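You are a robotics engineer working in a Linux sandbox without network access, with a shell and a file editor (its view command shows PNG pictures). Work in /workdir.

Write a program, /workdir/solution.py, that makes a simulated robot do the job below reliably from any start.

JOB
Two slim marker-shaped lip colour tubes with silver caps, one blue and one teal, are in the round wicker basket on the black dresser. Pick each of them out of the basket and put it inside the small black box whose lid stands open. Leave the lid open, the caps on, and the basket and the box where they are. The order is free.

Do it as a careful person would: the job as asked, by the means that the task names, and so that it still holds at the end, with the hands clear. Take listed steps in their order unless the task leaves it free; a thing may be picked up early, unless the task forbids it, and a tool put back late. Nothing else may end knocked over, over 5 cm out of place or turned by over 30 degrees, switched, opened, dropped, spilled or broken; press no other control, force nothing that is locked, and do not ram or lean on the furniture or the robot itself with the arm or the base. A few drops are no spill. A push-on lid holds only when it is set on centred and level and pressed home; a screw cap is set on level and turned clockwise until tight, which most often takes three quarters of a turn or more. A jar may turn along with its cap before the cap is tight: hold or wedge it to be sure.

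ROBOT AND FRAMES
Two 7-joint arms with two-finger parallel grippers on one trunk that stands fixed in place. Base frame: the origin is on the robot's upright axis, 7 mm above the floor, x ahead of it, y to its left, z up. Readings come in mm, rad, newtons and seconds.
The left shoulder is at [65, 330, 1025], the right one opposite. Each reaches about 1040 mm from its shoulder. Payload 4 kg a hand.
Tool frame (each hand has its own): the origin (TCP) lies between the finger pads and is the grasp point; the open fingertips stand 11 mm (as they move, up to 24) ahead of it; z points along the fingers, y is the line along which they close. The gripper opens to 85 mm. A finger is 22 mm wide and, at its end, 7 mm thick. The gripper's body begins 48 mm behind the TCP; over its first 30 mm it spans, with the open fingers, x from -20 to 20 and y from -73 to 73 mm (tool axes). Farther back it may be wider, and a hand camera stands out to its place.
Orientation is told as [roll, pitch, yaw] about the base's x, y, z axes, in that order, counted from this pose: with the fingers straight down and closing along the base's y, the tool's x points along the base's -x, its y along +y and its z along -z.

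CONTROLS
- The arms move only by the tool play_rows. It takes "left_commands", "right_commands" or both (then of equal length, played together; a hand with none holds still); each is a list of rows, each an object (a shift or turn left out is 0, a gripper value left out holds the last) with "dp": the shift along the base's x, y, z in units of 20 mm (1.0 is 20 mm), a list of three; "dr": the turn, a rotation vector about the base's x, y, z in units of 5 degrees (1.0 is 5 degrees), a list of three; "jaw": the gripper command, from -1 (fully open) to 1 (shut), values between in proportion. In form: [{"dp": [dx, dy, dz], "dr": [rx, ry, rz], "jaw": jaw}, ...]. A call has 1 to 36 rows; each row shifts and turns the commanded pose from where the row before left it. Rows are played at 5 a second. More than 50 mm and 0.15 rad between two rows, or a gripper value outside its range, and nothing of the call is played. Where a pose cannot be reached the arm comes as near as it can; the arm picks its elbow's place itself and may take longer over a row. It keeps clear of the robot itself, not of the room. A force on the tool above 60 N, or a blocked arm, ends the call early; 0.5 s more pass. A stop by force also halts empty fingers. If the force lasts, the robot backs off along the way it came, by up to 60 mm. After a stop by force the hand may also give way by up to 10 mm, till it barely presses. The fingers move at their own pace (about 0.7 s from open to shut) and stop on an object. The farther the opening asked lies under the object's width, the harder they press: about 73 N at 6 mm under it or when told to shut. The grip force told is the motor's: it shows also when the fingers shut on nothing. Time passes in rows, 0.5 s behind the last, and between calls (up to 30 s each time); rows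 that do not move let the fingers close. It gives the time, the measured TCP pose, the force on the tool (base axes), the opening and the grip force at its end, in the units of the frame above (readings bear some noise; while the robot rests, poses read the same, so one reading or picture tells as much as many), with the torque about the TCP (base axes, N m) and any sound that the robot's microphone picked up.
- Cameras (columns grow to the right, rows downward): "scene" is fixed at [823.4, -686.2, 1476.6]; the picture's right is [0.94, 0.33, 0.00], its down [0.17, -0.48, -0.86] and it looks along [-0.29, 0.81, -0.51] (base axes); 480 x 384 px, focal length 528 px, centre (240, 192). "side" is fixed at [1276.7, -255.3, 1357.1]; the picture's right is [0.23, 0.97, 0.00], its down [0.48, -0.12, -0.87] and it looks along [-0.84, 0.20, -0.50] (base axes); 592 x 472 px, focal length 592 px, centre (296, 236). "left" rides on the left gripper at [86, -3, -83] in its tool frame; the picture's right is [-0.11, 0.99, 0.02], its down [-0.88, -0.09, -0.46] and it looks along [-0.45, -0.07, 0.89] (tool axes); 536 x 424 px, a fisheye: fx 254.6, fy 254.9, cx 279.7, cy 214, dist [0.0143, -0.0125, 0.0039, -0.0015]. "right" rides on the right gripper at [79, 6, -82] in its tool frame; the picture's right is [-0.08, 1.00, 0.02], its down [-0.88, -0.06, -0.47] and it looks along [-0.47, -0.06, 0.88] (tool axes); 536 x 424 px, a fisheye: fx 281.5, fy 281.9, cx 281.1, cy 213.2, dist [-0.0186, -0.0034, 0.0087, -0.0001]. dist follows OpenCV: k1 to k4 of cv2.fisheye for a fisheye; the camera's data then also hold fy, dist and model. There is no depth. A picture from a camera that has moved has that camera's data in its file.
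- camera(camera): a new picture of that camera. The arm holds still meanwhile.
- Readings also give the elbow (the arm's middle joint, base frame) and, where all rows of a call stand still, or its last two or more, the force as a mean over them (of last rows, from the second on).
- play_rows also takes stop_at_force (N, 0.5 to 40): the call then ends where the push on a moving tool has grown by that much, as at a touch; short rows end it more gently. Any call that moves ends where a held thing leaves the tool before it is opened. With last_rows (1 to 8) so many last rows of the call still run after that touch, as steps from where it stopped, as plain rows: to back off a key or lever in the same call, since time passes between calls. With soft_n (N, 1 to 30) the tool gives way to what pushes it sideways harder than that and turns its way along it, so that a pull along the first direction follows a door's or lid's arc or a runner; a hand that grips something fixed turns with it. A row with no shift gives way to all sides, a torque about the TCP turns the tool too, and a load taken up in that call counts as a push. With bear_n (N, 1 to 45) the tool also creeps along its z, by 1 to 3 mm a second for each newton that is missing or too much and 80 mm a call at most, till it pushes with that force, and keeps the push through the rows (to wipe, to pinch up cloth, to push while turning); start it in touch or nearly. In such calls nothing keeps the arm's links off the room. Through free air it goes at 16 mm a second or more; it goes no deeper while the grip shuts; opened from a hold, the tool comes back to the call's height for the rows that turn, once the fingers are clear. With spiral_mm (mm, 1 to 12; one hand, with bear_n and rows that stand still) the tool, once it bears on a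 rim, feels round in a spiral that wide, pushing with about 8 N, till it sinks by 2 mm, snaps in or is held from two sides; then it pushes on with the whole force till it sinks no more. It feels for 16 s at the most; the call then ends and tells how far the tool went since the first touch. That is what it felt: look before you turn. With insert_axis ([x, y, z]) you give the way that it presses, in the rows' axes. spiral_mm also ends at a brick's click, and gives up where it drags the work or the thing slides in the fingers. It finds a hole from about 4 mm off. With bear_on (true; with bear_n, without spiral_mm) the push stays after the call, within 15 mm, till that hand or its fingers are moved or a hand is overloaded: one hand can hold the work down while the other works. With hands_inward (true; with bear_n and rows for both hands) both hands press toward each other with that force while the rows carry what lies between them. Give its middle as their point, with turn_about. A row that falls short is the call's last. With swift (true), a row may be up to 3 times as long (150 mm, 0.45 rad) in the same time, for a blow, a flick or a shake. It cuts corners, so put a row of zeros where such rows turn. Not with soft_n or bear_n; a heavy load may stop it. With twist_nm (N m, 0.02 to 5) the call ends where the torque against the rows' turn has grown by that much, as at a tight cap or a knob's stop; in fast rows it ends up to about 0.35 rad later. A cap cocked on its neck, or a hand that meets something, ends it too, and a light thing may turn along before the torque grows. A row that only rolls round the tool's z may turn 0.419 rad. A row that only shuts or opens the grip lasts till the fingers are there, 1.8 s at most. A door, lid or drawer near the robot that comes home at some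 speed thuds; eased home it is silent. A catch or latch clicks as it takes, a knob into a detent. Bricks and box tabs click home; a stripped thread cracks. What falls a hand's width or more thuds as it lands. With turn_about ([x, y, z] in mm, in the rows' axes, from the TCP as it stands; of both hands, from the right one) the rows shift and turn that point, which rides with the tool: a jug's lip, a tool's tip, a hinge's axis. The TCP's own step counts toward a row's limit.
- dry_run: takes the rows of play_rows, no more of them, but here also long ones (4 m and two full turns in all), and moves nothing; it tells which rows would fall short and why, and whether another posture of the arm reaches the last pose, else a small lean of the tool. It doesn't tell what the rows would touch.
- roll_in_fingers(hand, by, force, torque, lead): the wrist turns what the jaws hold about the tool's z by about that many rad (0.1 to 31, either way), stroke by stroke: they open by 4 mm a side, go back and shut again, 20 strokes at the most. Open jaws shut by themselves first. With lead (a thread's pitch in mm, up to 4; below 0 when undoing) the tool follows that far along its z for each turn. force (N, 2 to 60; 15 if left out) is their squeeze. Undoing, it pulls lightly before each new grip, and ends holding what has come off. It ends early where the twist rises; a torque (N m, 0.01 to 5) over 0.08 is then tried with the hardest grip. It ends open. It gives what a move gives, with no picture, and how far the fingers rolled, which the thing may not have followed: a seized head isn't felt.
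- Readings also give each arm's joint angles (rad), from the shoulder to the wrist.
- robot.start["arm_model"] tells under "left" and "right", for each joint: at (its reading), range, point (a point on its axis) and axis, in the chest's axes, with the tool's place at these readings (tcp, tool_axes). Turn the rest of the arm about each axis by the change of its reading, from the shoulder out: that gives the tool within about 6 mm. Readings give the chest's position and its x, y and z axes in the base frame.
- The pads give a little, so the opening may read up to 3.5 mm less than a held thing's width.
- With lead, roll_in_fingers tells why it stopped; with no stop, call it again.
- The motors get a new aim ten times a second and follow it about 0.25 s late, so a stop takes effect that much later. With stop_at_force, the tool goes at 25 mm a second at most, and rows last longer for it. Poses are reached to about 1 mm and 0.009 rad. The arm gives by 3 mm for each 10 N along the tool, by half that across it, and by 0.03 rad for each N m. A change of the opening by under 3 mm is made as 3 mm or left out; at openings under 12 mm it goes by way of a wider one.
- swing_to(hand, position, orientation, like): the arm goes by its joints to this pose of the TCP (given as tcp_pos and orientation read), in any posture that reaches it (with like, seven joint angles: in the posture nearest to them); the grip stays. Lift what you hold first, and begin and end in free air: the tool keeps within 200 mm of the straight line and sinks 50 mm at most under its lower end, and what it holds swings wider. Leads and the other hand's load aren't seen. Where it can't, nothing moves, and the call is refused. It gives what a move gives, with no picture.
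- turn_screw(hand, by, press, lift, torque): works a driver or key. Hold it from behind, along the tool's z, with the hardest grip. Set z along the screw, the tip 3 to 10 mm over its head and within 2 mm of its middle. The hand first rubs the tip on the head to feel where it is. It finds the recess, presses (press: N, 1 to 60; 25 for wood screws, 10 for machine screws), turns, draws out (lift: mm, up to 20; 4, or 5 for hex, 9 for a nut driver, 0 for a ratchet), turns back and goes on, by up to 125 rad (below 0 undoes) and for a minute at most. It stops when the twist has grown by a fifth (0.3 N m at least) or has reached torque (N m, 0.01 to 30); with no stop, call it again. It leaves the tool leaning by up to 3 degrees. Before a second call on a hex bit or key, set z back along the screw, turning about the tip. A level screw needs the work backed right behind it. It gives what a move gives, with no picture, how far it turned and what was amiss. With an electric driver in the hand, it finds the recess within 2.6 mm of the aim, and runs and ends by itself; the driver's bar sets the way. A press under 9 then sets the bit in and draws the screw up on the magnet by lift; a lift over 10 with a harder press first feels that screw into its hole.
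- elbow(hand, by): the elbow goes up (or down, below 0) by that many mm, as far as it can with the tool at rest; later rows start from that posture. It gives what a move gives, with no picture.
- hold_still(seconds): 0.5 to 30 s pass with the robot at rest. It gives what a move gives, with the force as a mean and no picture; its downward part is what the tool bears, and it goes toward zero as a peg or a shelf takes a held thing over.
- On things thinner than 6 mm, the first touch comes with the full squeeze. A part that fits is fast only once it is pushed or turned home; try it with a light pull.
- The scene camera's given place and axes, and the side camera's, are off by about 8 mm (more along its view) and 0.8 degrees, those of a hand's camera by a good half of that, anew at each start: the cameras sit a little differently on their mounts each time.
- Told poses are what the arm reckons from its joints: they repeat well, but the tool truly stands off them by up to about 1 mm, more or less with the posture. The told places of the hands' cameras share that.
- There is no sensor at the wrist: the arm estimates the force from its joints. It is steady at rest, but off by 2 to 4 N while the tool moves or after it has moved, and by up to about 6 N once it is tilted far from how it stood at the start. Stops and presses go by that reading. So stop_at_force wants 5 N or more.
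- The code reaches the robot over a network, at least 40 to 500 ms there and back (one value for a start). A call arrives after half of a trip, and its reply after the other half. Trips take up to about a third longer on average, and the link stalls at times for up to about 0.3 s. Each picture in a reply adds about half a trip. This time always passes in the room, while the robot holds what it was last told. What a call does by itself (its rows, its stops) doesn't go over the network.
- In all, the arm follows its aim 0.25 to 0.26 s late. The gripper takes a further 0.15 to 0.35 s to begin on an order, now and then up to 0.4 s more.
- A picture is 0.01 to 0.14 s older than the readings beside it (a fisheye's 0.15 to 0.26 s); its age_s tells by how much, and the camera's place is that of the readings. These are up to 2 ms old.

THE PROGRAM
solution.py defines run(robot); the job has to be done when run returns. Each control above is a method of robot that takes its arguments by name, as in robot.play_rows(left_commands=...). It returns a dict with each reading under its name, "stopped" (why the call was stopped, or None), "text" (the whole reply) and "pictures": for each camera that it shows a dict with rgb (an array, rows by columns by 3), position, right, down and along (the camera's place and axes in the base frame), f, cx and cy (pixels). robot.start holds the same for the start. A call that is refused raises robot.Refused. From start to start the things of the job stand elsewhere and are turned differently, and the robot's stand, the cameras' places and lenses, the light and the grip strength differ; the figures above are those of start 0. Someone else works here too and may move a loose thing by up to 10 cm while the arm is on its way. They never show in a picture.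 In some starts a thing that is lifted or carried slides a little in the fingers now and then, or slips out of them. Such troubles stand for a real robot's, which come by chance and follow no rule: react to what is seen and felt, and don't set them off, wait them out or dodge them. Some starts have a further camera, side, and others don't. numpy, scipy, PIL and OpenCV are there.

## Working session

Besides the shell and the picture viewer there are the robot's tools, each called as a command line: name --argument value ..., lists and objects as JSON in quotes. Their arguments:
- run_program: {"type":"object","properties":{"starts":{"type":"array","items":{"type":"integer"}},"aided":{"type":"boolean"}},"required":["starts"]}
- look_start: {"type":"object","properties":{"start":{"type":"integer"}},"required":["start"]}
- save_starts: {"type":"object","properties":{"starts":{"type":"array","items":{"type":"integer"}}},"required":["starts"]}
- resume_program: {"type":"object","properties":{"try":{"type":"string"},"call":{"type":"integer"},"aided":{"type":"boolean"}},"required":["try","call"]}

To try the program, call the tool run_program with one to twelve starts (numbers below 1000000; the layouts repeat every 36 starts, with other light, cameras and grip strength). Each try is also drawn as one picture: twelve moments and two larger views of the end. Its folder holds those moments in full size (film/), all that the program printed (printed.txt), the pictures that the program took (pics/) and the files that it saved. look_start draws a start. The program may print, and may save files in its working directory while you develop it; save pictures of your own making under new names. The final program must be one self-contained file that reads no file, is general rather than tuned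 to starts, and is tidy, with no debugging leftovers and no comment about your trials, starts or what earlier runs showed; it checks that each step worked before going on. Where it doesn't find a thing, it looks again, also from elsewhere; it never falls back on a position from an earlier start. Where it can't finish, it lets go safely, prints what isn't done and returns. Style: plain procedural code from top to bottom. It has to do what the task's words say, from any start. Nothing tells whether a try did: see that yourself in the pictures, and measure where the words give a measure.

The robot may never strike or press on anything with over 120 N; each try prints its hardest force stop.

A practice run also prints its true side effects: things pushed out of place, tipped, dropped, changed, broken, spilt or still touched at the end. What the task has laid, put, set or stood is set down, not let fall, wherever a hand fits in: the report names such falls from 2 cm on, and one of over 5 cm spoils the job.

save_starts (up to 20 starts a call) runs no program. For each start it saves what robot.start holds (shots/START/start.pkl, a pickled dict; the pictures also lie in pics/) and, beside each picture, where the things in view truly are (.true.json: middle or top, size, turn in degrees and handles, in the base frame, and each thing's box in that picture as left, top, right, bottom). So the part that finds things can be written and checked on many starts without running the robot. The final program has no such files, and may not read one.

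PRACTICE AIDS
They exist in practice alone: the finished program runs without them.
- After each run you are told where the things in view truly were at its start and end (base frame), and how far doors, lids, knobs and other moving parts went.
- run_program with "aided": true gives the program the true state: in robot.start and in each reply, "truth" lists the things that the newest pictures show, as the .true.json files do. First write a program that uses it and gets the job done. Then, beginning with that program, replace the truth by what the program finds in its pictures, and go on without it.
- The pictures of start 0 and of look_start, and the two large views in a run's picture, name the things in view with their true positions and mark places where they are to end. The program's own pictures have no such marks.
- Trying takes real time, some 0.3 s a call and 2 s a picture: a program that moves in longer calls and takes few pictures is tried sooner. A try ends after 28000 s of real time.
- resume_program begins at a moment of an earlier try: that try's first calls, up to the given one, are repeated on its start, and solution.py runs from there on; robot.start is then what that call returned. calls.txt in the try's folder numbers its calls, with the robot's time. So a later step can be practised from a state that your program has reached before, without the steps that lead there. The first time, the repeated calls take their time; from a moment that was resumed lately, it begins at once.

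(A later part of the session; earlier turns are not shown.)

```bash
cd /workdir && for f in src/a_*.py src/b_*.py src/c_*.py; do echo "#### $f"; cat $f; done
```

```text
#### src/a_geometry.py
"""Moves the two lip colour tubes from the wicker basket into the open black box.

The right arm does the work. Each tube is taken near its top with a slanted hand and is
stood upright on the floor of the box. Lengths are in mm and angles in degrees.
"""
import functools
import itertools
from types import SimpleNamespace

import cv2
import numpy as np
from scipy import ndimage
from scipy.spatial.transform import Rotation

# The robot
SHOULDER = np.array([60.0, -330.0, 1025.0])
UPPER_ARM, FOREARM, HAND_LENGTH = 420.8, 314.3, 309.6
REACH = 728.0
FINGERS_DOWN = np.diag([-1.0, 1.0, -1.0])
CAMERA_IN_TOOL = np.array([79.0, 0.0, -82.0])
UP = np.array([0.0, 0.0, 1.0])

# The things; heights count from the dresser's top
DRESSER_NOMINAL = 870.0
TUBE_RADIUS, TUBE_LENGTH, BODY_LENGTH = 9.0, 98.0, 64.0
BOX_X, BOX_Y, BOX_HEIGHT, BOX_WALL, BOX_FLOOR = 52.5, 44.0, 55.0, 4.0, 4.0
LID_LENGTH, LID_DEPTH = 90.0, 33.0
BASKET_FOOT, BASKET_RIM, BASKET_HEIGHT, BASKET_FLOOR = 57.0, 91.0, 95.0, 5.0
COLOURS = ("blue", "teal")

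# The way of working
SURVEY_POSITION = np.array([400.0, -400.0, 1200.0])
VIEW_HEIGHT, STAND_OFF = 205.0, 55.0
WIDE_OPENING, NARROW_OPENING, GRIP_OPENING = 40.0, 29.0, 15.0


class Trouble(Exception):
    """A step could not be done."""


# ---------------------------------------------------------------- geometry

def unit(v):
    return v / np.maximum(np.linalg.norm(v, axis=-1, keepdims=True), 1e-9)


def heading(azimuth):
    a = np.radians(azimuth)
    return np.stack([np.cos(a), np.sin(a), np.zeros_like(a)], -1)


def turn(axis, angle):
    """Rotation matrices about the given axes by the given angles."""
    vectors = np.asarray(axis) * np.radians(angle)[..., None]
    return Rotation.from_rotvec(vectors.reshape(-1, 3)).as_matrix().reshape(vectors.shape + (3,))


def azimuth_of(point):
    """The direction in which a point lies from the shoulder."""
    return np.degrees(np.arctan2(point[1] - SHOULDER[1], point[0] - SHOULDER[0]))


def slanted(azimuth, tilt):
    """Tool axes with the fingers leaning from straight down toward an azimuth, camera on top."""
    return turn(UP, azimuth + 180.0) @ turn((0, 1, 0), tilt) @ FINGERS_DOWN


def stretch(position, axes):
    """The distance from shoulder to wrist for a tool pose."""
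    return np.linalg.norm(position - HAND_LENGTH * axes[..., 2] - SHOULDER, axis=-1)


def postures(positions, axes):
    """Joint angles (rad) for rows of tool poses, with the elbow straight above the line to the wrist."""
    x, y, z = (positions - HAND_LENGTH * axes[:, :, 2] - SHOULDER).T
    span = np.clip(stretch(positions, axes), 200, REACH)
    bend = np.arccos((span ** 2 - UPPER_ARM ** 2 - FOREARM ** 2) / (2 * UPPER_ARM * FOREARM))
    lean = np.arctan2(np.hypot(x, y), z) - np.arctan2(FOREARM * np.sin(bend), UPPER_ARM + FOREARM * np.cos(bend))
    swing = np.arctan2(y, x)
    forearm = Rotation.from_euler("ZY", np.c_[swing, lean + bend]).as_matrix()
    w = np.moveaxis(np.swapaxes(forearm, 1, 2) @ axes * (-1, -1, 1), 0, 2)
    side = np.where(w[0, 2] < 0, -1.0, 1.0)
    return np.c_[swing, lean, np.zeros_like(lean), bend, -np.arctan2(side * w[1, 2], side * w[0, 2]),
                 side * np.arccos(np.clip(w[2, 2], -1, 1)), -np.arctan2(side * w[2, 1], -side * w[2, 0])]


def poses_between(start, goal, count):
    """Evenly spaced tool poses on the straight way from one pose to another, without the first."""
    parts = np.linspace(0, 1, count + 1)[1:, None]
    twist = Rotation.from_matrix(goal[1] @ start[1].T).as_rotvec()
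    return start[0] + parts * (goal[0] - start[0]), Rotation.from_rotvec(parts * twist).as_matrix() @ start[1]


def grid(*ranges):
    return np.stack(np.meshgrid(*ranges, indexing="ij"), -1).reshape(-1, len(ranges)).astype(float)


def block_points(x, y, z, step=9.0):
    """Points on the faces of a block."""
    sides = [np.linspace(a, b, int(np.ceil((b - a) / step)) + 1) for a, b in (x, y, z)]
    points = grid(*sides)
    return points[((points == points.min(0)) | (points == points.max(0))).any(1)]


@functools.cache
def hand_parts(opening):
    """The gripper as convex clouds of points in the tool frame; the two pads come first."""
    half = opening / 2
    tip = 24 - 13 * (opening / 85) ** 2
    pad = block_points((-11, 11), (half, half + 7), (tip - 36, tip), 7.5)
    pad[:, 1] += (pad[:, 1] - half) * np.clip((tip - pad[:, 2]) / 20, 0, 1)
    knuckle = block_points((-19, 19), (half, half + 13), (-60, tip - 38), 13)
    link = np.array([[x, y, z] for x in (-14, 0, 14) for y, z in
                     np.linspace((half + 30, tip - 44), (59 + opening / 5, -68), 6)]
                    + [[x, half, tip - 38] for x in (-14, 14)])
    wrist = np.array([np.interp(back, (100, 140, 230, 280, 340, 385), (40, 45, 45, 70, 70, 25)) * heading(a) - back * UP
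                      for a in range(0, 360, 20) for back in range(100, 390, 22)])
    fingers = [part * (1, side, 1) for part in (pad, knuckle, link) for side in (1, -1)]
    return fingers + [block_points((-20, 20), (-42, 42), (-100, -48), 21),
                      block_points((-52, -30), (-15, 15), (-119, -82), 11),
                      block_points((65, 98), (-15, 15), (-111, -80), 17),
                      block_points((40, 80), (-48, 48), (-163, -142), 24), wrist]


def climb(score, start, spread, rounds=14, count=120):
    """Maximises a function of rows of parameters by sampling in a shrinking cloud."""
    rng = np.random.default_rng(0)
    best, spread = np.array(start, float), np.array(spread, float)
    for _ in range(rounds):
        trials = np.vstack([best, best + spread * rng.standard_normal((count, len(best)))])
        top = trials[np.argsort(-score(trials))[:count // 12]]
        best = max((top[0], top.mean(0)), key=lambda x: score(x[None])[0])
        spread = 0.45 * spread + 0.55 * np.sqrt(((top - best) ** 2).mean(0))
    return best, score(best[None])[0]


#### src/b_pictures.py
# ---------------------------------------------------------------- pictures

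def ramp(x, low, high):
    return np.clip((x - low) / (high - low), 0, 1)


def project(view, points):
    d = ((np.asarray(points) - view["origin"]) @ view["axes"]).astype(np.float32)
    x, y, z = d[..., 0], d[..., 1], d[..., 2]
    if view["dist"] is None:
        scale = 1 / np.maximum(z, 1e-3)
    else:
        r = np.hypot(x, y) + 1e-6
        angle = np.arctan2(r, z)
        scale = angle * lens_factor(view, angle) / r
    return np.stack([x * scale, y * scale], -1) * view["focal"] + view["centre"]


def lens_factor(view, angle):
    a, k = np.minimum(angle, 1.4) ** 2, view["dist"]
    return 1 + a * (k[0] + a * (k[1] + a * (k[2] + a * k[3])))


def camera_rays(view, pixels):
    """Directions of a hand camera's pixels, in the camera's own axes."""
    xy = (pixels - view["centre"]) / view["focal"]
    radius = np.linalg.norm(xy, axis=-1, keepdims=True) + 1e-9
    angle = radius
    for _ in range(6):
        angle = radius / lens_factor(view, angle)
    return np.concatenate([xy / radius * np.sin(angle), np.cos(angle)], -1)


def sample(view, layer, points):
    """A layer's values where the points appear; NaN where the picture doesn't show them."""
    pixels = project(view, points).astype(np.float32)
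    flat = pixels.reshape(-1, 2)
    flat = np.pad(flat, ((0, -len(flat) % 1000), (0, 0))).reshape(-1, 1000, 2)
    values = cv2.remap(view[layer], flat, None, cv2.INTER_LINEAR, borderValue=np.nan)
    return values.ravel()[:pixels.size // 2].reshape(pixels.shape[:-1])


def seen_mean(values, axis=0, least=1):
    """The mean over what was seen, counting at least so many values."""
    values = np.asarray(values)
    return np.nansum(values, axis) / np.maximum(np.isfinite(values).sum(axis), least)


def mount(view, correction):
    """Sets a hand camera's place from its told place and a correction in its own axes."""
    view["origin"] = view["told_origin"] + view["told_axes"] @ correction[:3]
    view["axes"] = view["told_axes"] @ Rotation.from_rotvec(np.radians(correction[3:])).as_matrix()


def make_view(picture, hand=None, correction=np.zeros(6)):
    """Turns a picture into layers of brightness and of the colours that the job's things have."""
    rgb = picture["rgb"]
    view = {"rgb": rgb, "hand": hand, "dist": picture.get("dist"),
            "told_origin": np.array(picture["position"], float),
            "told_axes": np.array([picture["right"], picture["down"], picture["along"]], float).T,
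            "focal": np.array([picture["f"], picture.get("fy", picture["f"])], np.float32),
            "centre": np.array([picture["cx"], picture["cy"]], np.float32)}
    mount(view, correction)
    image = rgb.astype(np.float32)
    blurred = cv2.GaussianBlur(image, (0, 0), 0.9)
    light = np.log(cv2.GaussianBlur(image.mean(2), (0, 0), 0.7) + 10)
    grey = blurred.mean(2)
    cast = np.median(blurred[(grey > 22) & (grey < 80)] / grey[(grey > 22) & (grey < 80), None], axis=0)
    red, green, blue = np.moveaxis(np.log(blurred / cast + 10), 2, 0)
    a, b, shade = green - red, blue - green, ramp(-light, -4.3, -3.9)
    layers = {
        "light": light,
        "warmth": red - blue,
        "blue": ramp(b + 0.3 * np.minimum(a, 0), 0.15, 0.33) * ramp(a + 0.3 * shade, -0.15, 0.05),
        "teal": ramp(a, 0.12, 0.35) * ramp(0.2 * a - b, -0.12, -0.02),
        "lining": ramp(-a, 0.1, 0.4) * ramp(b, -0.2, -0.08) * ramp(-b, -0.42, -0.28),
        "gold": ramp(-b, 0.12, 0.35) * ramp(a, -0.55, -0.35),
        "black": ramp(-light, -4.9, -4.4) * ramp(-np.hypot(a, b), -0.3, -0.15),
    }
    hidden = np.zeros(grey.shape, np.uint8)
    if hand is not None:
        position, axes, opening = hand
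        for part in hand_parts(opening)[:7]:
            outline = cv2.convexHull(project(view, position + part @ axes.T).astype(np.int32))
            cv2.fillConvexPoly(hidden, outline, 1)
        hidden |= ndimage.binary_opening(grey < 6, iterations=5, border_value=1)
        hidden = cv2.dilate(hidden, np.ones((7, 7), np.uint8))
    for name, layer in layers.items():
        view[name] = np.where(hidden, np.nan, layer).astype(np.float32)
    return view


def from_above(view, layer, centre, height, half, step):
    """A square map of a layer on a level plane; rows run along x and columns along y."""
    side = np.arange(-half, half + step / 2, step)
    points = grid(centre[0] + side, centre[1] + side, [height])
    return sample(view, layer, points).reshape(len(side), len(side))


#### src/c_calibration.py
# ---------------------------------------------------------------- the hand camera's true seat

def features(view):
    grey = cv2.cvtColor(view["rgb"], cv2.COLOR_RGB2GRAY)
    grey = (255 * (grey / 255.0) ** 0.7).astype(np.uint8)
    sift = cv2.SIFT_create(contrastThreshold=0.015, enable_precise_upscale=True)
    points, marks = sift.detectAndCompute(grey, np.isfinite(view["light"]).astype(np.uint8))
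    return camera_rays(view, cv2.KeyPoint_convert(points)), np.sqrt(marks / marks.sum(1, keepdims=True))


def matched_rays(views):
    """For each pair of views, the rays in which both see the same features."""
    found = [features(view) for view in views]
    pairs = []
    for i, j in itertools.combinations(range(len(views)), 2):
        (rays_i, marks_i), (rays_j, marks_j) = found[i], found[j]
        base = views[i]["origin"] - views[j]["origin"]
        if np.linalg.norm(base) < 25:
            continue
        planes = unit(np.cross(base, rays_i @ views[i]["axes"].T))
        unlike = 2 - 2 * marks_i @ marks_j.T
        unlike[np.abs(planes @ views[j]["axes"] @ rays_j.T) > 0.06] = 9
        partner = unlike.argmin(1)
        best, second = np.partition(unlike, 1, axis=1)[:, :2].T
        sure = (best < 0.2) & (best < 0.6 * second) & (unlike.argmin(0)[partner] == np.arange(len(partner)))
        pairs.append((views[i], views[j], rays_i[sure], rays_j[partner[sure]]))
    return pairs


def calibrate(views):
    """Finds the correction of the camera's seat that makes the views agree, and applies it."""
    pairs = matched_rays(views)
    spread = np.r_[[4.0] * 3, [0.4] * 3, np.tile([0.5] * 3 + [0.1] * 3, len(views))]

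    def misfit(x):
        shared, *own = (x * spread).reshape(-1, 6)
        for view, extra in zip(views, own):
            mount(view, shared + extra)
        errors = []
        for one, other, a, b in pairs:
            a, b, base = a @ one["axes"].T, b @ other["axes"].T, unit(one["origin"] - other["origin"])
            normal_a, normal_b = np.cross(base, a), np.cross(base, b)
            errors.append((normal_a * b).sum(1) / np.sqrt((normal_a ** 2 + normal_b ** 2).sum(1)))
        return views[0]["focal"][0] * np.concatenate(errors)

    x = np.zeros(len(spread))
    for tolerance in (4, 2, 1, 0.6, 0.5, 0.4, 0.4, 0.4):
        errors = misfit(x)
        slopes = np.array([misfit(x + 0.01 * e) - errors for e in np.eye(len(x))]) / 0.01
        weighted = slopes / (2 * (tolerance ** 2 + errors ** 2))
        x -= np.linalg.solve(weighted @ slopes.T + np.eye(len(x)), weighted @ errors + x)
    misfit(x)
    return (x * spread)[:6]


#### src/c_survey.py
# ---------------------------------------------------------------- the basket, and rough places

def ring(radius, height, count=16):
    return radius * heading(np.arange(count) * 360.0 / count) + height * UP


def mean_at(views, layer, centres, points, least=1):
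    values = [sample(view, layer, centres[:, None] + points) for view in views]
    return seen_mean(values, (0, 2), least * len(points))


def best_places(score, count):
    """The best places for a score on the dresser, anywhere within the arm's reach."""
    places = grid(np.arange(330, 1020, 12), np.arange(-900, 450, 12), [DRESSER_NOMINAL])
    distance = np.linalg.norm((places - SHOULDER)[:, :2], axis=1)
    places = places[(distance > 380) & (distance < 960)]
    values = score(places)
    found = []
    for _ in range(count):
        found.append(places[values.argmax()])
        values[np.linalg.norm(places - found[-1], axis=1) < 130] = -np.inf
    return found


def rough_basket_score(views, centres):
    """High for a golden bowl with something blue and something teal in it."""
    bowl = np.vstack([ring(30, 5, 6), ring(62, 30, 12), ring(78, 65), ring(88, 90)])
    around = np.vstack([ring(125, 20), ring(135, 90)])
    middle = np.vstack([ring(r, h, n) for r, n in ((14, 6), (32, 12)) for h in (25, 50)])
    wicker = mean_at(views, "gold", centres, bowl, 2) - mean_at(views, "gold", centres, around, 2)
    tubes = [ramp(mean_at(views, c, centres, middle, 2), 0, 0.04) for c in COLOURS]
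    return wicker * (1 + sum(tubes))


def rough_box_score(views, centres):
    """High for a small red patch in black surroundings."""
    floor = grid([-24, 0, 24], [-24, 0, 24], [BOX_FLOOR])
    walls = np.vstack([ring(48, BOX_HEIGHT), ring(68, 25)])
    red = mean_at(views, "lining", centres, floor, 2) - mean_at(views, "lining", centres, ring(80, 10), 2)
    return red * mean_at(views, "black", centres, walls, 1) ** 2


def fit_basket(views, near, level):
    """The middle of the basket's foot, or None if no basket is near that place."""
    def score(centres):
        edge = mean_at(views, "gold", centres, ring(BASKET_RIM - 2, BASKET_HEIGHT - 2, 40))
        edge -= mean_at(views, "gold", centres, ring(BASKET_RIM + 9, BASKET_HEIGHT + 2, 40))
        return edge + 0.5 * mean_at(views, "gold", centres, ring(BASKET_FOOT - 12, BASKET_FLOOR))

    side = np.arange(-150, 151, 5)
    starts = grid(near[0] + side, near[1] + side, [level])
    centre, value = climb(score, starts[score(starts).argmax()], (3, 3, 0), 8, 48)
    return centre if value > 0.55 else None
```

```bash
cd /workdir && for f in src/d_*.py src/e_*.py src/f_*.py; do echo "#### $f"; cat $f; done
```

```text
#### src/d_box.py
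# ---------------------------------------------------------------- the box

def box_frame(pose):
    """Origins and axes for rows of (x, y, z, yaw); the hinge is on the side of the y axis."""
    return pose[..., :3], turn(UP, pose[..., 3])


def in_box_frame(pose, points):
    origin, axes = box_frame(pose)
    return origin[:, None] + points @ np.swapaxes(axes, 1, 2)


def lid_points(angles, points):
    """Box coordinates of points given across, along and behind the lid's inner face."""
    a = np.radians(np.asarray(angles))[..., None]
    across, along, behind = points.T
    return np.stack(np.broadcast_arrays(across, BOX_Y - along * np.cos(a) + behind * np.sin(a),
                                        BOX_HEIGHT + along * np.sin(a) + behind * np.cos(a)), -1)


def ridge(middle, left, right):
    """How much a line stands out brighter than both of its sides, from about -1 to 1."""
    return np.tanh((2 * middle - np.maximum(left, right) - (left + right) / 2) / 0.25)


def rim_score(views, poses):
    x, y = BOX_X - BOX_WALL / 2, BOX_Y - BOX_WALL / 2
    lines = [[(x, t * y), (-x, t * y), (t * x, y), (t * x, -y)] for t in np.linspace(-0.9, 0.9, 15)]
    middle = np.c_[np.reshape(lines, (-1, 2)), np.full(60, BOX_HEIGHT)]
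    across = np.tile([[3.5, 0, 0], [3.5, 0, 0], [0, 3.5, 0], [0, 3.5, 0]], (15, 1))
    points = [in_box_frame(poses, p) for p in (middle, middle - across, middle + across)]
    values = [ridge(*[sample(view, "light", p) for p in points]) for view in views]
    return seen_mean(np.concatenate(values, 1), 1, 45 * len(views))


def lining_score(views, poses):
    """High where the floor is red and the rim is not."""
    floor = grid(np.linspace(-40, 40, 6), np.linspace(-32, 32, 5), [BOX_FLOOR])
    rim = block_points((-BOX_X, BOX_X), (-BOX_Y, BOX_Y), (BOX_HEIGHT, BOX_HEIGHT), 200)
    rim = np.vstack([rim, rim * (0, 1, 1), rim * (1, 0, 1), rim * (0.5, 1, 1), rim * (1, 0.5, 1)])
    floor, rim = [seen_mean([sample(v, "lining", in_box_frame(poses, p)) for v in views], (0, 2))
                  for p in (floor, rim)]
    return floor - rim


def rim_candidates(views, centre, heights, half, step=1.5):
    """Poses at which a rectangle of bright ridges lies over a red floor."""
    n = lambda length: int(round(length / step))
    shifted = lambda m, d, axis: np.roll(m, d, axis) + np.roll(m, -d, axis)
    found = []
    for z in heights:
        rims = [from_above(v, "light", centre, z + BOX_HEIGHT, half, step) for v in views]
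        floor = seen_mean([from_above(v, "lining", centre, z + BOX_FLOOR, half, step) for v in views])
        size, middle = floor.shape[::-1], (floor.shape[0] - 1) / 2
        for yaw in np.arange(0, 90, 3.0):
            warp = cv2.getRotationMatrix2D((middle, middle), -yaw, 1)
            turned = [cv2.warpAffine(m, warp, size, borderValue=np.nan) for m in rims]
            lines = [seen_mean([ridge(m, np.roll(m, n(4), k), np.roll(m, -n(4), k)) for m in turned])
                     for k in (0, 1)]
            lines = [cv2.blur(lines[0], (n(78), 1)), cv2.blur(lines[1], (1, n(78)))]
            red = cv2.blur(cv2.warpAffine(floor.astype(np.float32), warp, size), (n(80), n(80)))
            for quarter, sides in enumerate([(BOX_X, BOX_Y), (BOX_Y, BOX_X)]):
                score = sum(shifted(lines[k], n(sides[k] - BOX_WALL / 2), k) for k in (0, 1)) / 4
                score = score * ramp(red, 0.05, 0.3) + 0.2 * red
                i, j = np.unravel_index(score.argmax(), score.shape)
                offset = turn(UP, yaw) @ [(i - middle) * step, (j - middle) * step, 0]
                found.append((score[i, j], centre[0] + offset[0], centre[1] + offset[1], z, yaw + 90 * quarter))
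    return np.array(sorted(found, reverse=True))[:, 1:]


def lid_score(views, pose, angles):
    """High where the gold latch and the black lid are seen at these angles of the lid."""
    origin, axes = box_frame(pose)

    def mean(layer, points):
        return seen_mean([sample(v, layer, origin + lid_points(angles, points) @ axes.T) for v in views], (0, 2))

    latch = grid(np.linspace(-7, 7, 5), [LID_LENGTH + 0.5], [3])
    beside = grid([-24, -17, 17, 24], [LID_LENGTH + 0.5], [3])
    slab = grid(np.linspace(-45, 45, 5), [40, 60, 80], [8, 25])
    return mean("gold", latch) - mean("gold", beside) + 0.5 * mean("black", slab)


def fit_box(views, centre, heights, half):
    """The box's pose and lid angle, or None if the views don't show the box there."""
    spread_z = 2.5 if len(heights) > 1 else 0.0
    score = lambda poses: rim_score(views, poses) + 0.2 * lining_score(views, poses)
    fits = [climb(score, start, (1.5, 1.5, spread_z, 1.5), 10, 60)
            for start in rim_candidates(views, centre, heights, half)[:4]]
    pose, value = max(fits, key=lambda fit: fit[1])
    if value < 0.45:
        return None
    angles = np.arange(85, 135, 0.5)
    sides = [pose, pose + (0, 0, 0, 180)]
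    lids = np.array([ndimage.uniform_filter1d(lid_score(views, side, angles), 5) for side in sides])
    side, k = np.unravel_index(lids.argmax(), lids.shape)
    return {"pose": sides[side], "lid": angles[k], "score": value, "lids": lids.max(1),
            "red": lining_score(views, pose[None])[0]}


#### src/e_tubes.py
# ---------------------------------------------------------------- the tubes

def contrast(view, inside, outside):
    """The strength, from 0 to 1, of the edges between pairs of points."""
    light, warmth = [sample(view, k, inside) - sample(view, k, outside) for k in ("light", "warmth")]
    return np.tanh(np.hypot(light, warmth) / 0.5)


def cap_score(view, tops, axes):
    """High where the round outline of a cap's top is seen."""
    first = unit(np.cross(axes, (0.3, 0.9, 0.1)))
    second = np.cross(axes, first)
    circle = heading(np.arange(0, 360, 15.0))
    spokes = circle[:, :1] * first[:, None] + circle[:, 1:2] * second[:, None]
    blur = np.linalg.norm(tops - view["origin"], axis=-1)[:, None, None] * 1.6 / view["focal"][0]
    ring = lambda radius: tops[:, None] + radius * spokes
    edge = contrast(view, ring(TUBE_RADIUS - blur), ring(TUBE_RADIUS + blur))
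    face = contrast(view, ring(TUBE_RADIUS - 1.5 * blur - 1), ring(2.0))
    return seen_mean(edge - 0.5 * face, 1, 12)


def tube_evidence(views, colour, feet, axes):
    """For rows of tube poses: how well the body's colour, the tube's sides and the cap's top are seen."""
    body, outline, caps, weights = [], [], [], []
    for view in views:
        sight = unit(view["origin"] - feet - 32 * axes)
        side = np.cross(axes, sight)
        slant = np.linalg.norm(side, axis=-1)
        side = unit(side)
        front = np.cross(side, axes)

        def surface(along, across):
            s, u = grid(along, across).T[..., None]
            bulge = np.sqrt(np.maximum(TUBE_RADIUS ** 2 - u ** 2, 0))
            return feet[:, None] + s * axes[:, None] + u * side[:, None] + bulge * front[:, None]

        def edges(along):
            return seen_mean(contrast(view, surface(along, (-7.2, 7.2)), surface(along, (-10.8, 10.8))), 1)

        along = np.linspace(4, BODY_LENGTH - 4, 7)
        within = sample(view, colour, surface(along, (-6, -3, 0, 3, 6)))
        beside = sample(view, colour, surface(along, (-12, 12)))
        beyond = sample(view, colour, surface((-6, BODY_LENGTH + 6), (-4, 0, 4)))
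        body.append(seen_mean(within, 1) - 0.8 * seen_mean(beside, 1) - 0.4 * seen_mean(beyond, 1))
        outline.append(edges(along) + 0.4 * edges(BODY_LENGTH + np.array([6, 13, 20, 27])))
        weights.append(ramp(slant, 0.1, 0.5) * np.isfinite(within).mean(1))
        facing = ramp((sight * axes).sum(1), 0.1, 0.5)
        caps.append((cap_score(view, feet + TUBE_LENGTH * axes, axes) - 0.15) * facing)
    total = np.maximum(np.sum(weights, 0), 0.4 * len(views))
    return (np.sum(np.multiply(body, weights), 0) / total,
            np.sum(np.multiply(outline, weights), 0) / total, np.mean(caps, 0))


def tube_score(scene, views, colour, feet, axes):
    """How likely rows of tube poses are: seen in the views, resting on the ground and not within a wall."""
    body, outline, cap = tube_evidence(views, colour, feet, axes)
    lowest = feet[:, 2] + np.minimum(TUBE_LENGTH * axes[:, 2], 0) - TUBE_RADIUS * np.hypot(axes[:, 0], axes[:, 1])
    afloat = ramp(np.abs(lowest - scene.level - 3), 4, 20)
    shaft = feet[:, None] + np.linspace(9, TUBE_LENGTH - 9, 11)[:, None] * axes[:, None]
    gaps = [box_distance(shaft, scene.box), basket_distance(shaft, scene.basket)]
    gaps += [tube_distance(shaft, tube) for tube in other_tubes(scene, colour)]
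    return body + 0.4 * outline + 0.8 * cap - 0.4 * afloat - 0.25 * ramp(-np.min(gaps, (0, 2)), -4, 0)


def body_points(views, colour, centre, half, level):
    """Places, best first and apart from each other, where all views show the tube's colour."""
    side = np.arange(-half, half + 1, 5.0)
    points = grid(centre[0] + side, centre[1] + side, level + np.arange(10, 66, 5))
    values = np.array([sample(view, colour, points) for view in views])
    votes = seen_mean(np.sqrt(values), 0, 2).reshape(len(side), len(side), -1) ** 2
    votes = (ndimage.gaussian_filter(votes, 1.0) - ndimage.uniform_filter(votes, (11, 11, 1))).ravel()
    found = []
    while len(found) < 3 and votes.max() > 0.08:
        found.append(points[votes.argmax()])
        votes[np.linalg.norm(points - found[-1], axis=1) < 50] = 0
    return found


def fit_tube(scene, views, colour, centre):
    """The foot and the axis (toward the cap) of a standing, lying or leaning tube, or None."""
    leans = grid(np.arange(0, 360, 15), np.arange(0, 91, 7.5))
    directions = -slanted(leans[:, 0] + 180, leans[:, 1])[:, :, 2]

    def fit(starts, spread, bonus):
        score = lambda x: tube_score(scene, views, colour, x[:, :3] - 32 * unit(x[:, 3:]), unit(x[:, 3:]))
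        best, value = climb(score, starts[score(starts).argmax()], spread, 12, 84)
        tube = {"foot": best[:3] - 32 * unit(best[3:]), "axis": unit(best[3:])}
        contained = is_in_box(scene, tube) or np.linalg.norm((best[:3] - scene.basket)[:2]) < BASKET_FOOT
        return value + bonus + 0.3 * contained, tube

    fits = []
    for point in body_points(views, colour, centre, 150, scene.level):
        middles = np.r_[point[:2], scene.level + 32] + grid(range(-14, 15, 2), range(-14, 15, 2), (1, 5))
        fits.append(fit(np.c_[middles, np.tile(UP, (len(middles), 1))], (1.5, 1.5, 2, 0, 0, 0), 0.1))
        starts = np.vstack([np.c_[point + s * directions, directions] for s in range(-28, 29, 7)])
        for quarter in heading(np.arange(0, 360, 90)):
            these = starts[starts[:, 3:] @ quarter >= 0.7 * np.hypot(starts[:, 3], starts[:, 4])]
            fits.append(fit(these[these[:, 5] < 0.01], (3, 3, 3, 0.08, 0.08, 0), 0.05))
            fits.append(fit(these[these[:, 5] > 0.2], (3, 3, 3, 0.07, 0.07, 0.07), 0))
            if is_upright(fits[-1][1]):
                fits.pop()
    value, tube = max(fits, key=lambda entry: entry[0], default=(0, None))
    return dict(tube, score=value) if value > 1.15 else None


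def follow_tube(views, colour, tube, least):
    """The tube shifted a little to where the views show it, or None if they don't show it there."""
    def evidence(shifts):
        body, _, cap = tube_evidence(views, colour, tube["foot"] + shifts, np.tile(tube["axis"], (len(shifts), 1)))
        return np.maximum(body, cap) + 0.3 * np.minimum(body, cap) - ramp(np.linalg.norm(shifts, axis=1), 6, 13)

    shift, value = climb(evidence, np.zeros(3), (2.5, 2.5, 0), 8, 60)
    return dict(tube, foot=tube["foot"] + shift, score=value) if value > least else None


#### src/f_plan.py
# ---------------------------------------------------------------- planning grasps and places

def block_distance(x, y, z, low, high):
    """Signed distance to a block, from separate coordinates."""
    over = [np.maximum(a - v, v - b) for v, a, b in zip((x, y, z), low, high)]
    outside = np.sqrt(sum(np.maximum(o, 0) ** 2 for o in over))
    return outside + np.minimum(np.maximum(np.maximum(over[0], over[1]), over[2]), 0)


def tube_distance(points, tube):
    offset = points - tube["foot"]
    along = offset @ tube["axis"]
    across = np.sqrt(np.maximum((offset ** 2).sum(-1) - along ** 2, 0))
    return block_distance(across, along, 0, (-TUBE_RADIUS, 0, -99), (TUBE_RADIUS, TUBE_LENGTH, 99))


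def box_distance(points, box):
    origin, axes = box_frame(box["pose"])
    x, y, z = np.moveaxis(((points - origin) @ axes).astype(np.float32), -1, 0)
    outer = block_distance(x, y, z, (-BOX_X, -BOX_Y, 0), (BOX_X, BOX_Y, BOX_HEIGHT))
    hollow = np.maximum(np.maximum(np.abs(x) - BOX_X, np.abs(y) - BOX_Y) + BOX_WALL, BOX_FLOOR - z)
    cos, sin = heading(box["lid"])[:2].tolist()
    y, z = y - BOX_Y, z - BOX_HEIGHT
    lid = block_distance(x, z * sin - y * cos, y * sin + z * cos, (-BOX_X, 0, 0), (BOX_X, LID_LENGTH, LID_DEPTH))
    return np.minimum(np.maximum(outer, -hollow), lid)


def basket_distance(points, basket):
    """The distance to the dresser and to the basket, which counts as solid below its flaring wall."""
    x, y, height = np.moveaxis((points - basket).astype(np.float32), -1, 0)
    radius, flare = np.hypot(x, y), BASKET_RIM - BASKET_FOOT
    inward = (flare * height - BASKET_HEIGHT * (radius - BASKET_FOOT)) / np.hypot(flare, BASKET_HEIGHT)
    to_rim = np.hypot(radius - BASKET_RIM, height - BASKET_HEIGHT)
    wall = np.where(height > BASKET_HEIGHT, to_rim, np.maximum(inward, radius - BASKET_RIM)) - 4
    return np.minimum(wall, np.where(radius < BASKET_RIM, height - BASKET_FLOOR, height))


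def placed(points, positions, axes):
    return positions[:, None] + points @ np.swapaxes(axes, 1, 2)


def clearance(scene, points, positions, axes, tubes):
    """For rows of tool poses, the gap between points of the tool and the things on the dresser."""
    gaps = [np.zeros(0)]
    for k in range(0, len(positions), 400):
        cloud = placed(points, positions[k:k + 400], axes[k:k + 400])
        distances = [box_distance(cloud, scene.box), basket_distance(cloud, scene.basket)]
        gaps.append(np.min([d.min(1) for d in distances + [tube_distance(cloud, t) for t in tubes]], 0))
    return np.concatenate(gaps)


def gap_cost(gap):
    return np.where(gap > -2, 10 * np.exp(-np.maximum(gap, -2) / 4), np.inf)


def pose_cost(scene, positions, axes):
    """How awkward tool poses are; the wrist keeps away from the side where the fan stands."""
    span, joints = stretch(positions, axes), np.abs(postures(positions, axes))
    easy = slanted(azimuth_of(positions.T), 40.0)
    twist = np.degrees(np.arccos(np.clip(((easy * axes).sum((1, 2)) - 1) / 2, -1, 1)))
    leftward = (positions - HAND_LENGTH * axes[:, :, 2] - SHOULDER) @ heading(azimuth_of(scene.basket) + 90)
    cost = 0.6 * ramp(span, REACH - 30, REACH) + 0.5 * (twist / 60) ** 2 + ramp(leftward, 50, 120)
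    possible = (span < REACH) & (span > 300) & (leftward < 120) & (joints[:, 5] < 1.95) & (joints[:, 6] < 2.85)
    return np.where(possible & (axes[:, 2, 2] < -0.05), cost, np.inf)


def make_hold(slant, depth, room=20.0):
    """A tube in the tool frame, at an angle to the fingers.

    The pads reach down to depth below the tube's top, and by no more than room past its axis.
    """
    axis = slanted(0.0, slant).T @ UP
    forward = unit(UP - axis[2] * axis)
    corners = np.array([[-11, 0, 23.4], [11, 0, 23.4]])
    overlap = min(room, max(9, 20 * abs(axis[2]) + 1))
    foot = ((corners @ forward).max() - overlap) * forward + ((corners @ axis).min() + depth - TUBE_LENGTH) * axis
    return {"foot": foot, "axis": axis, "slant": slant, "cost": ((34 - depth) / 12) ** 2 + (5 / overlap) ** 4}


def along_tube(tube, start=0.0):
    return tube["foot"] + np.linspace(start, TUBE_LENGTH, 14)[:, None] * tube["axis"]


def best_pick(scene, tube, hold, opening, others):
    """The cost, position and axes of the best way to take a tube in a given hold."""
    lean = Rotation.align_vectors([tube["axis"]], [UP])[0].as_matrix()
    axes = lean @ slanted(np.arange(0, 360, 6.0 if is_upright(tube) else 3.0), hold["slant"])
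    positions = tube["foot"] - axes @ hold["foot"]
    costs = pose_cost(scene, positions, axes) + hold["cost"]
    pads = np.vstack(hand_parts(2 * TUBE_RADIUS)[:2] + hand_parts(opening)[:2])
    hand = np.vstack(hand_parts(opening))
    gaps = np.where(np.isfinite(costs), np.inf, -np.inf)
    for points in [pads] + [hand - d * UP for d in (0, 18, 36, STAND_OFF)]:
        ok = np.isfinite(gap_cost(gaps))
        gaps[ok] = np.minimum(gaps[ok], clearance(scene, points, positions[ok], axes[ok], others))
    costs += gap_cost(gaps)
    k = costs.argmin()
    return costs[k], positions[k], axes[k]


def box_spots(scene):
    """Places for a tube's foot on the box's floor, each with its cost."""
    local = grid((-35, -30, -24, 0, 24, 30, 35), (-27, -22, -16, 0, 16), [BOX_FLOOR])
    gaps = (np.array([BOX_X, BOX_Y]) - BOX_WALL - TUBE_RADIUS - np.abs(local[:, :2])).min(1)
    return in_box_frame(scene.box["pose"][None], local)[0], gap_cost(gaps)


def place_options(scene, hold, lean, others):
    """All ways to set a held tube into the box, upright or leaning on its rim: cost, spot, position, axes."""
    spots, spot_costs = box_spots(scene)
    number, swing = grid(np.arange(len(spots)), np.arange(-90, 91, 6)).T
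    number, side, tilt = number.astype(int), np.sign(hold["slant"]), abs(hold["slant"]) - lean
    azimuth = azimuth_of(spots.mean(0)) + swing + 90 * (1 - side)
    axes = slanted(azimuth, side * tilt)
    feet = spots[number] + TUBE_RADIUS * np.sin(np.radians(lean)) * UP
    positions = feet - axes @ hold["foot"]
    low_over_dresser = 12 * ramp(tilt, 60, 85) * ramp(np.abs(swing), 20, 70)
    costs = pose_cost(scene, positions, axes) + spot_costs[number] + low_over_dresser
    if lean:
        shaft, further = along_tube(hold, 25), slanted(azimuth, side * (tilt - 14))
        free = clearance(scene, shaft, positions, axes, []) - TUBE_RADIUS
        caught = clearance(scene, shaft, feet - further @ hold["foot"], further, []) < TUBE_RADIUS
        costs += gap_cost(2 * free) + np.where(caught, 4, 12)
    ok = np.isfinite(costs)
    for tube in others:
        gaps = tube_distance(placed(along_tube(hold), positions[ok], axes[ok]), tube).min(1) - TUBE_RADIUS
        costs[ok] += gap_cost(gaps / 2)
    ok = np.isfinite(costs)
    costs[ok] += gap_cost(clearance(scene, np.vstack(hand_parts(NARROW_OPENING)), positions[ok], axes[ok], others))
    ok = np.isfinite(costs)
    return costs[ok], number[ok], positions[ok], axes[ok]


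def cost_for_next(scene):
    """For each spot in the box, how much harder it gets to place one more tube once that spot is taken."""
    spots, _ = box_spots(scene)
    holds = [make_hold(slant, depth) for slant in np.arange(21, 61, 6.0) for depth in (26, 19)]
    options = [place_options(scene, hold, 0, []) for hold in holds]
    costs = np.concatenate([option[0] + hold["cost"] for option, hold in zip(options, holds)])
    _, number, positions, axes = [np.concatenate(part) for part in zip(*options)]
    order = np.argsort(costs)
    keep = np.concatenate([order[number[order] == k][:12] for k in range(len(spots))])
    cloud = placed(np.vstack(hand_parts(NARROW_OPENING)), positions[keep], axes[keep])
    result = []
    for spot in spots:
        hand_gap = tube_distance(cloud, {"foot": spot, "axis": UP}).min(1)
        tube_gap = np.linalg.norm(spots[number[keep]] - spot, axis=1) - 2 * TUBE_RADIUS
        result.append(np.min(costs[keep] + gap_cost(hand_gap) + gap_cost(tube_gap / 2), initial=40))
    return np.array(result) - min(result)


def best_place(scene, colour, holds, extra):
    """The number of the best hold, each with its extra cost, and the tool pose that sets the tube down."""
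    others = other_tubes(scene, colour)
    following = cost_for_next(scene) if len(still_to_do(scene)) > 1 else np.zeros(len(box_spots(scene)[0]))
    best = (np.inf,)
    for lean, (k, hold) in itertools.product((0, 25, 40, 55), enumerate(holds)):
        if extra[k] + (4 if lean else 0) < best[0] and abs(hold["slant"]) > lean:
            costs, number, positions, axes = place_options(scene, hold, lean, others)
            costs += following[number] + extra[k]
            if costs.min(initial=np.inf) < best[0]:
                best = costs.min(), k, positions[costs.argmin()], axes[costs.argmin()]
    if not np.isfinite(best[0]):
        raise Trouble(f"the hand finds no way to bring the {colour} tube into the box")
    return best[1:]


def plan_grasp(scene, colour):
    """The hold, the opening and the tool pose for taking a tube so that it can be set down afterwards."""
    tube, others = scene.tubes[colour], other_tubes(scene, colour)
    if is_upright(tube):
        opening, ways = WIDE_OPENING, grid(np.arange(21, 61, 3), (34, 26, 19))
    else:
        opening, ways = NARROW_OPENING, grid(np.arange(-129, 130, 6), (46, 34, 26, 19), (4, 6.5, 20))
    holds = [make_hold(*way) for way in ways]
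    picks = [best_pick(scene, tube, hold, opening, others) for hold in holds]
    usable = [k for k in np.argsort([pick[0] for pick in picks])[:60] if np.isfinite(picks[k][0])]
    k = usable[best_place(scene, colour, [holds[k] for k in usable], [picks[k][0] for k in usable])[0]]
    return holds[k], opening, *picks[k][1:]


def is_upright(tube):
    return tube["axis"][2] > 0.99


def other_tubes(scene, colour):
    return [tube for name, tube in scene.tubes.items() if name != colour]


def is_in_box(scene, tube):
    origin, axes = box_frame(scene.box["pose"])
    foot, middle = (tube["foot"] + np.outer((0, TUBE_LENGTH / 2), tube["axis"]) - origin) @ axes
    return bool(np.all(np.abs([foot[:2], middle[:2]]) < (BOX_X - BOX_WALL, BOX_Y - BOX_WALL))
                and middle[2] < BOX_HEIGHT + 8)


def still_to_do(scene):
    return [c for c in COLOURS if c not in scene.tubes or not is_in_box(scene, scene.tubes[c])]
```

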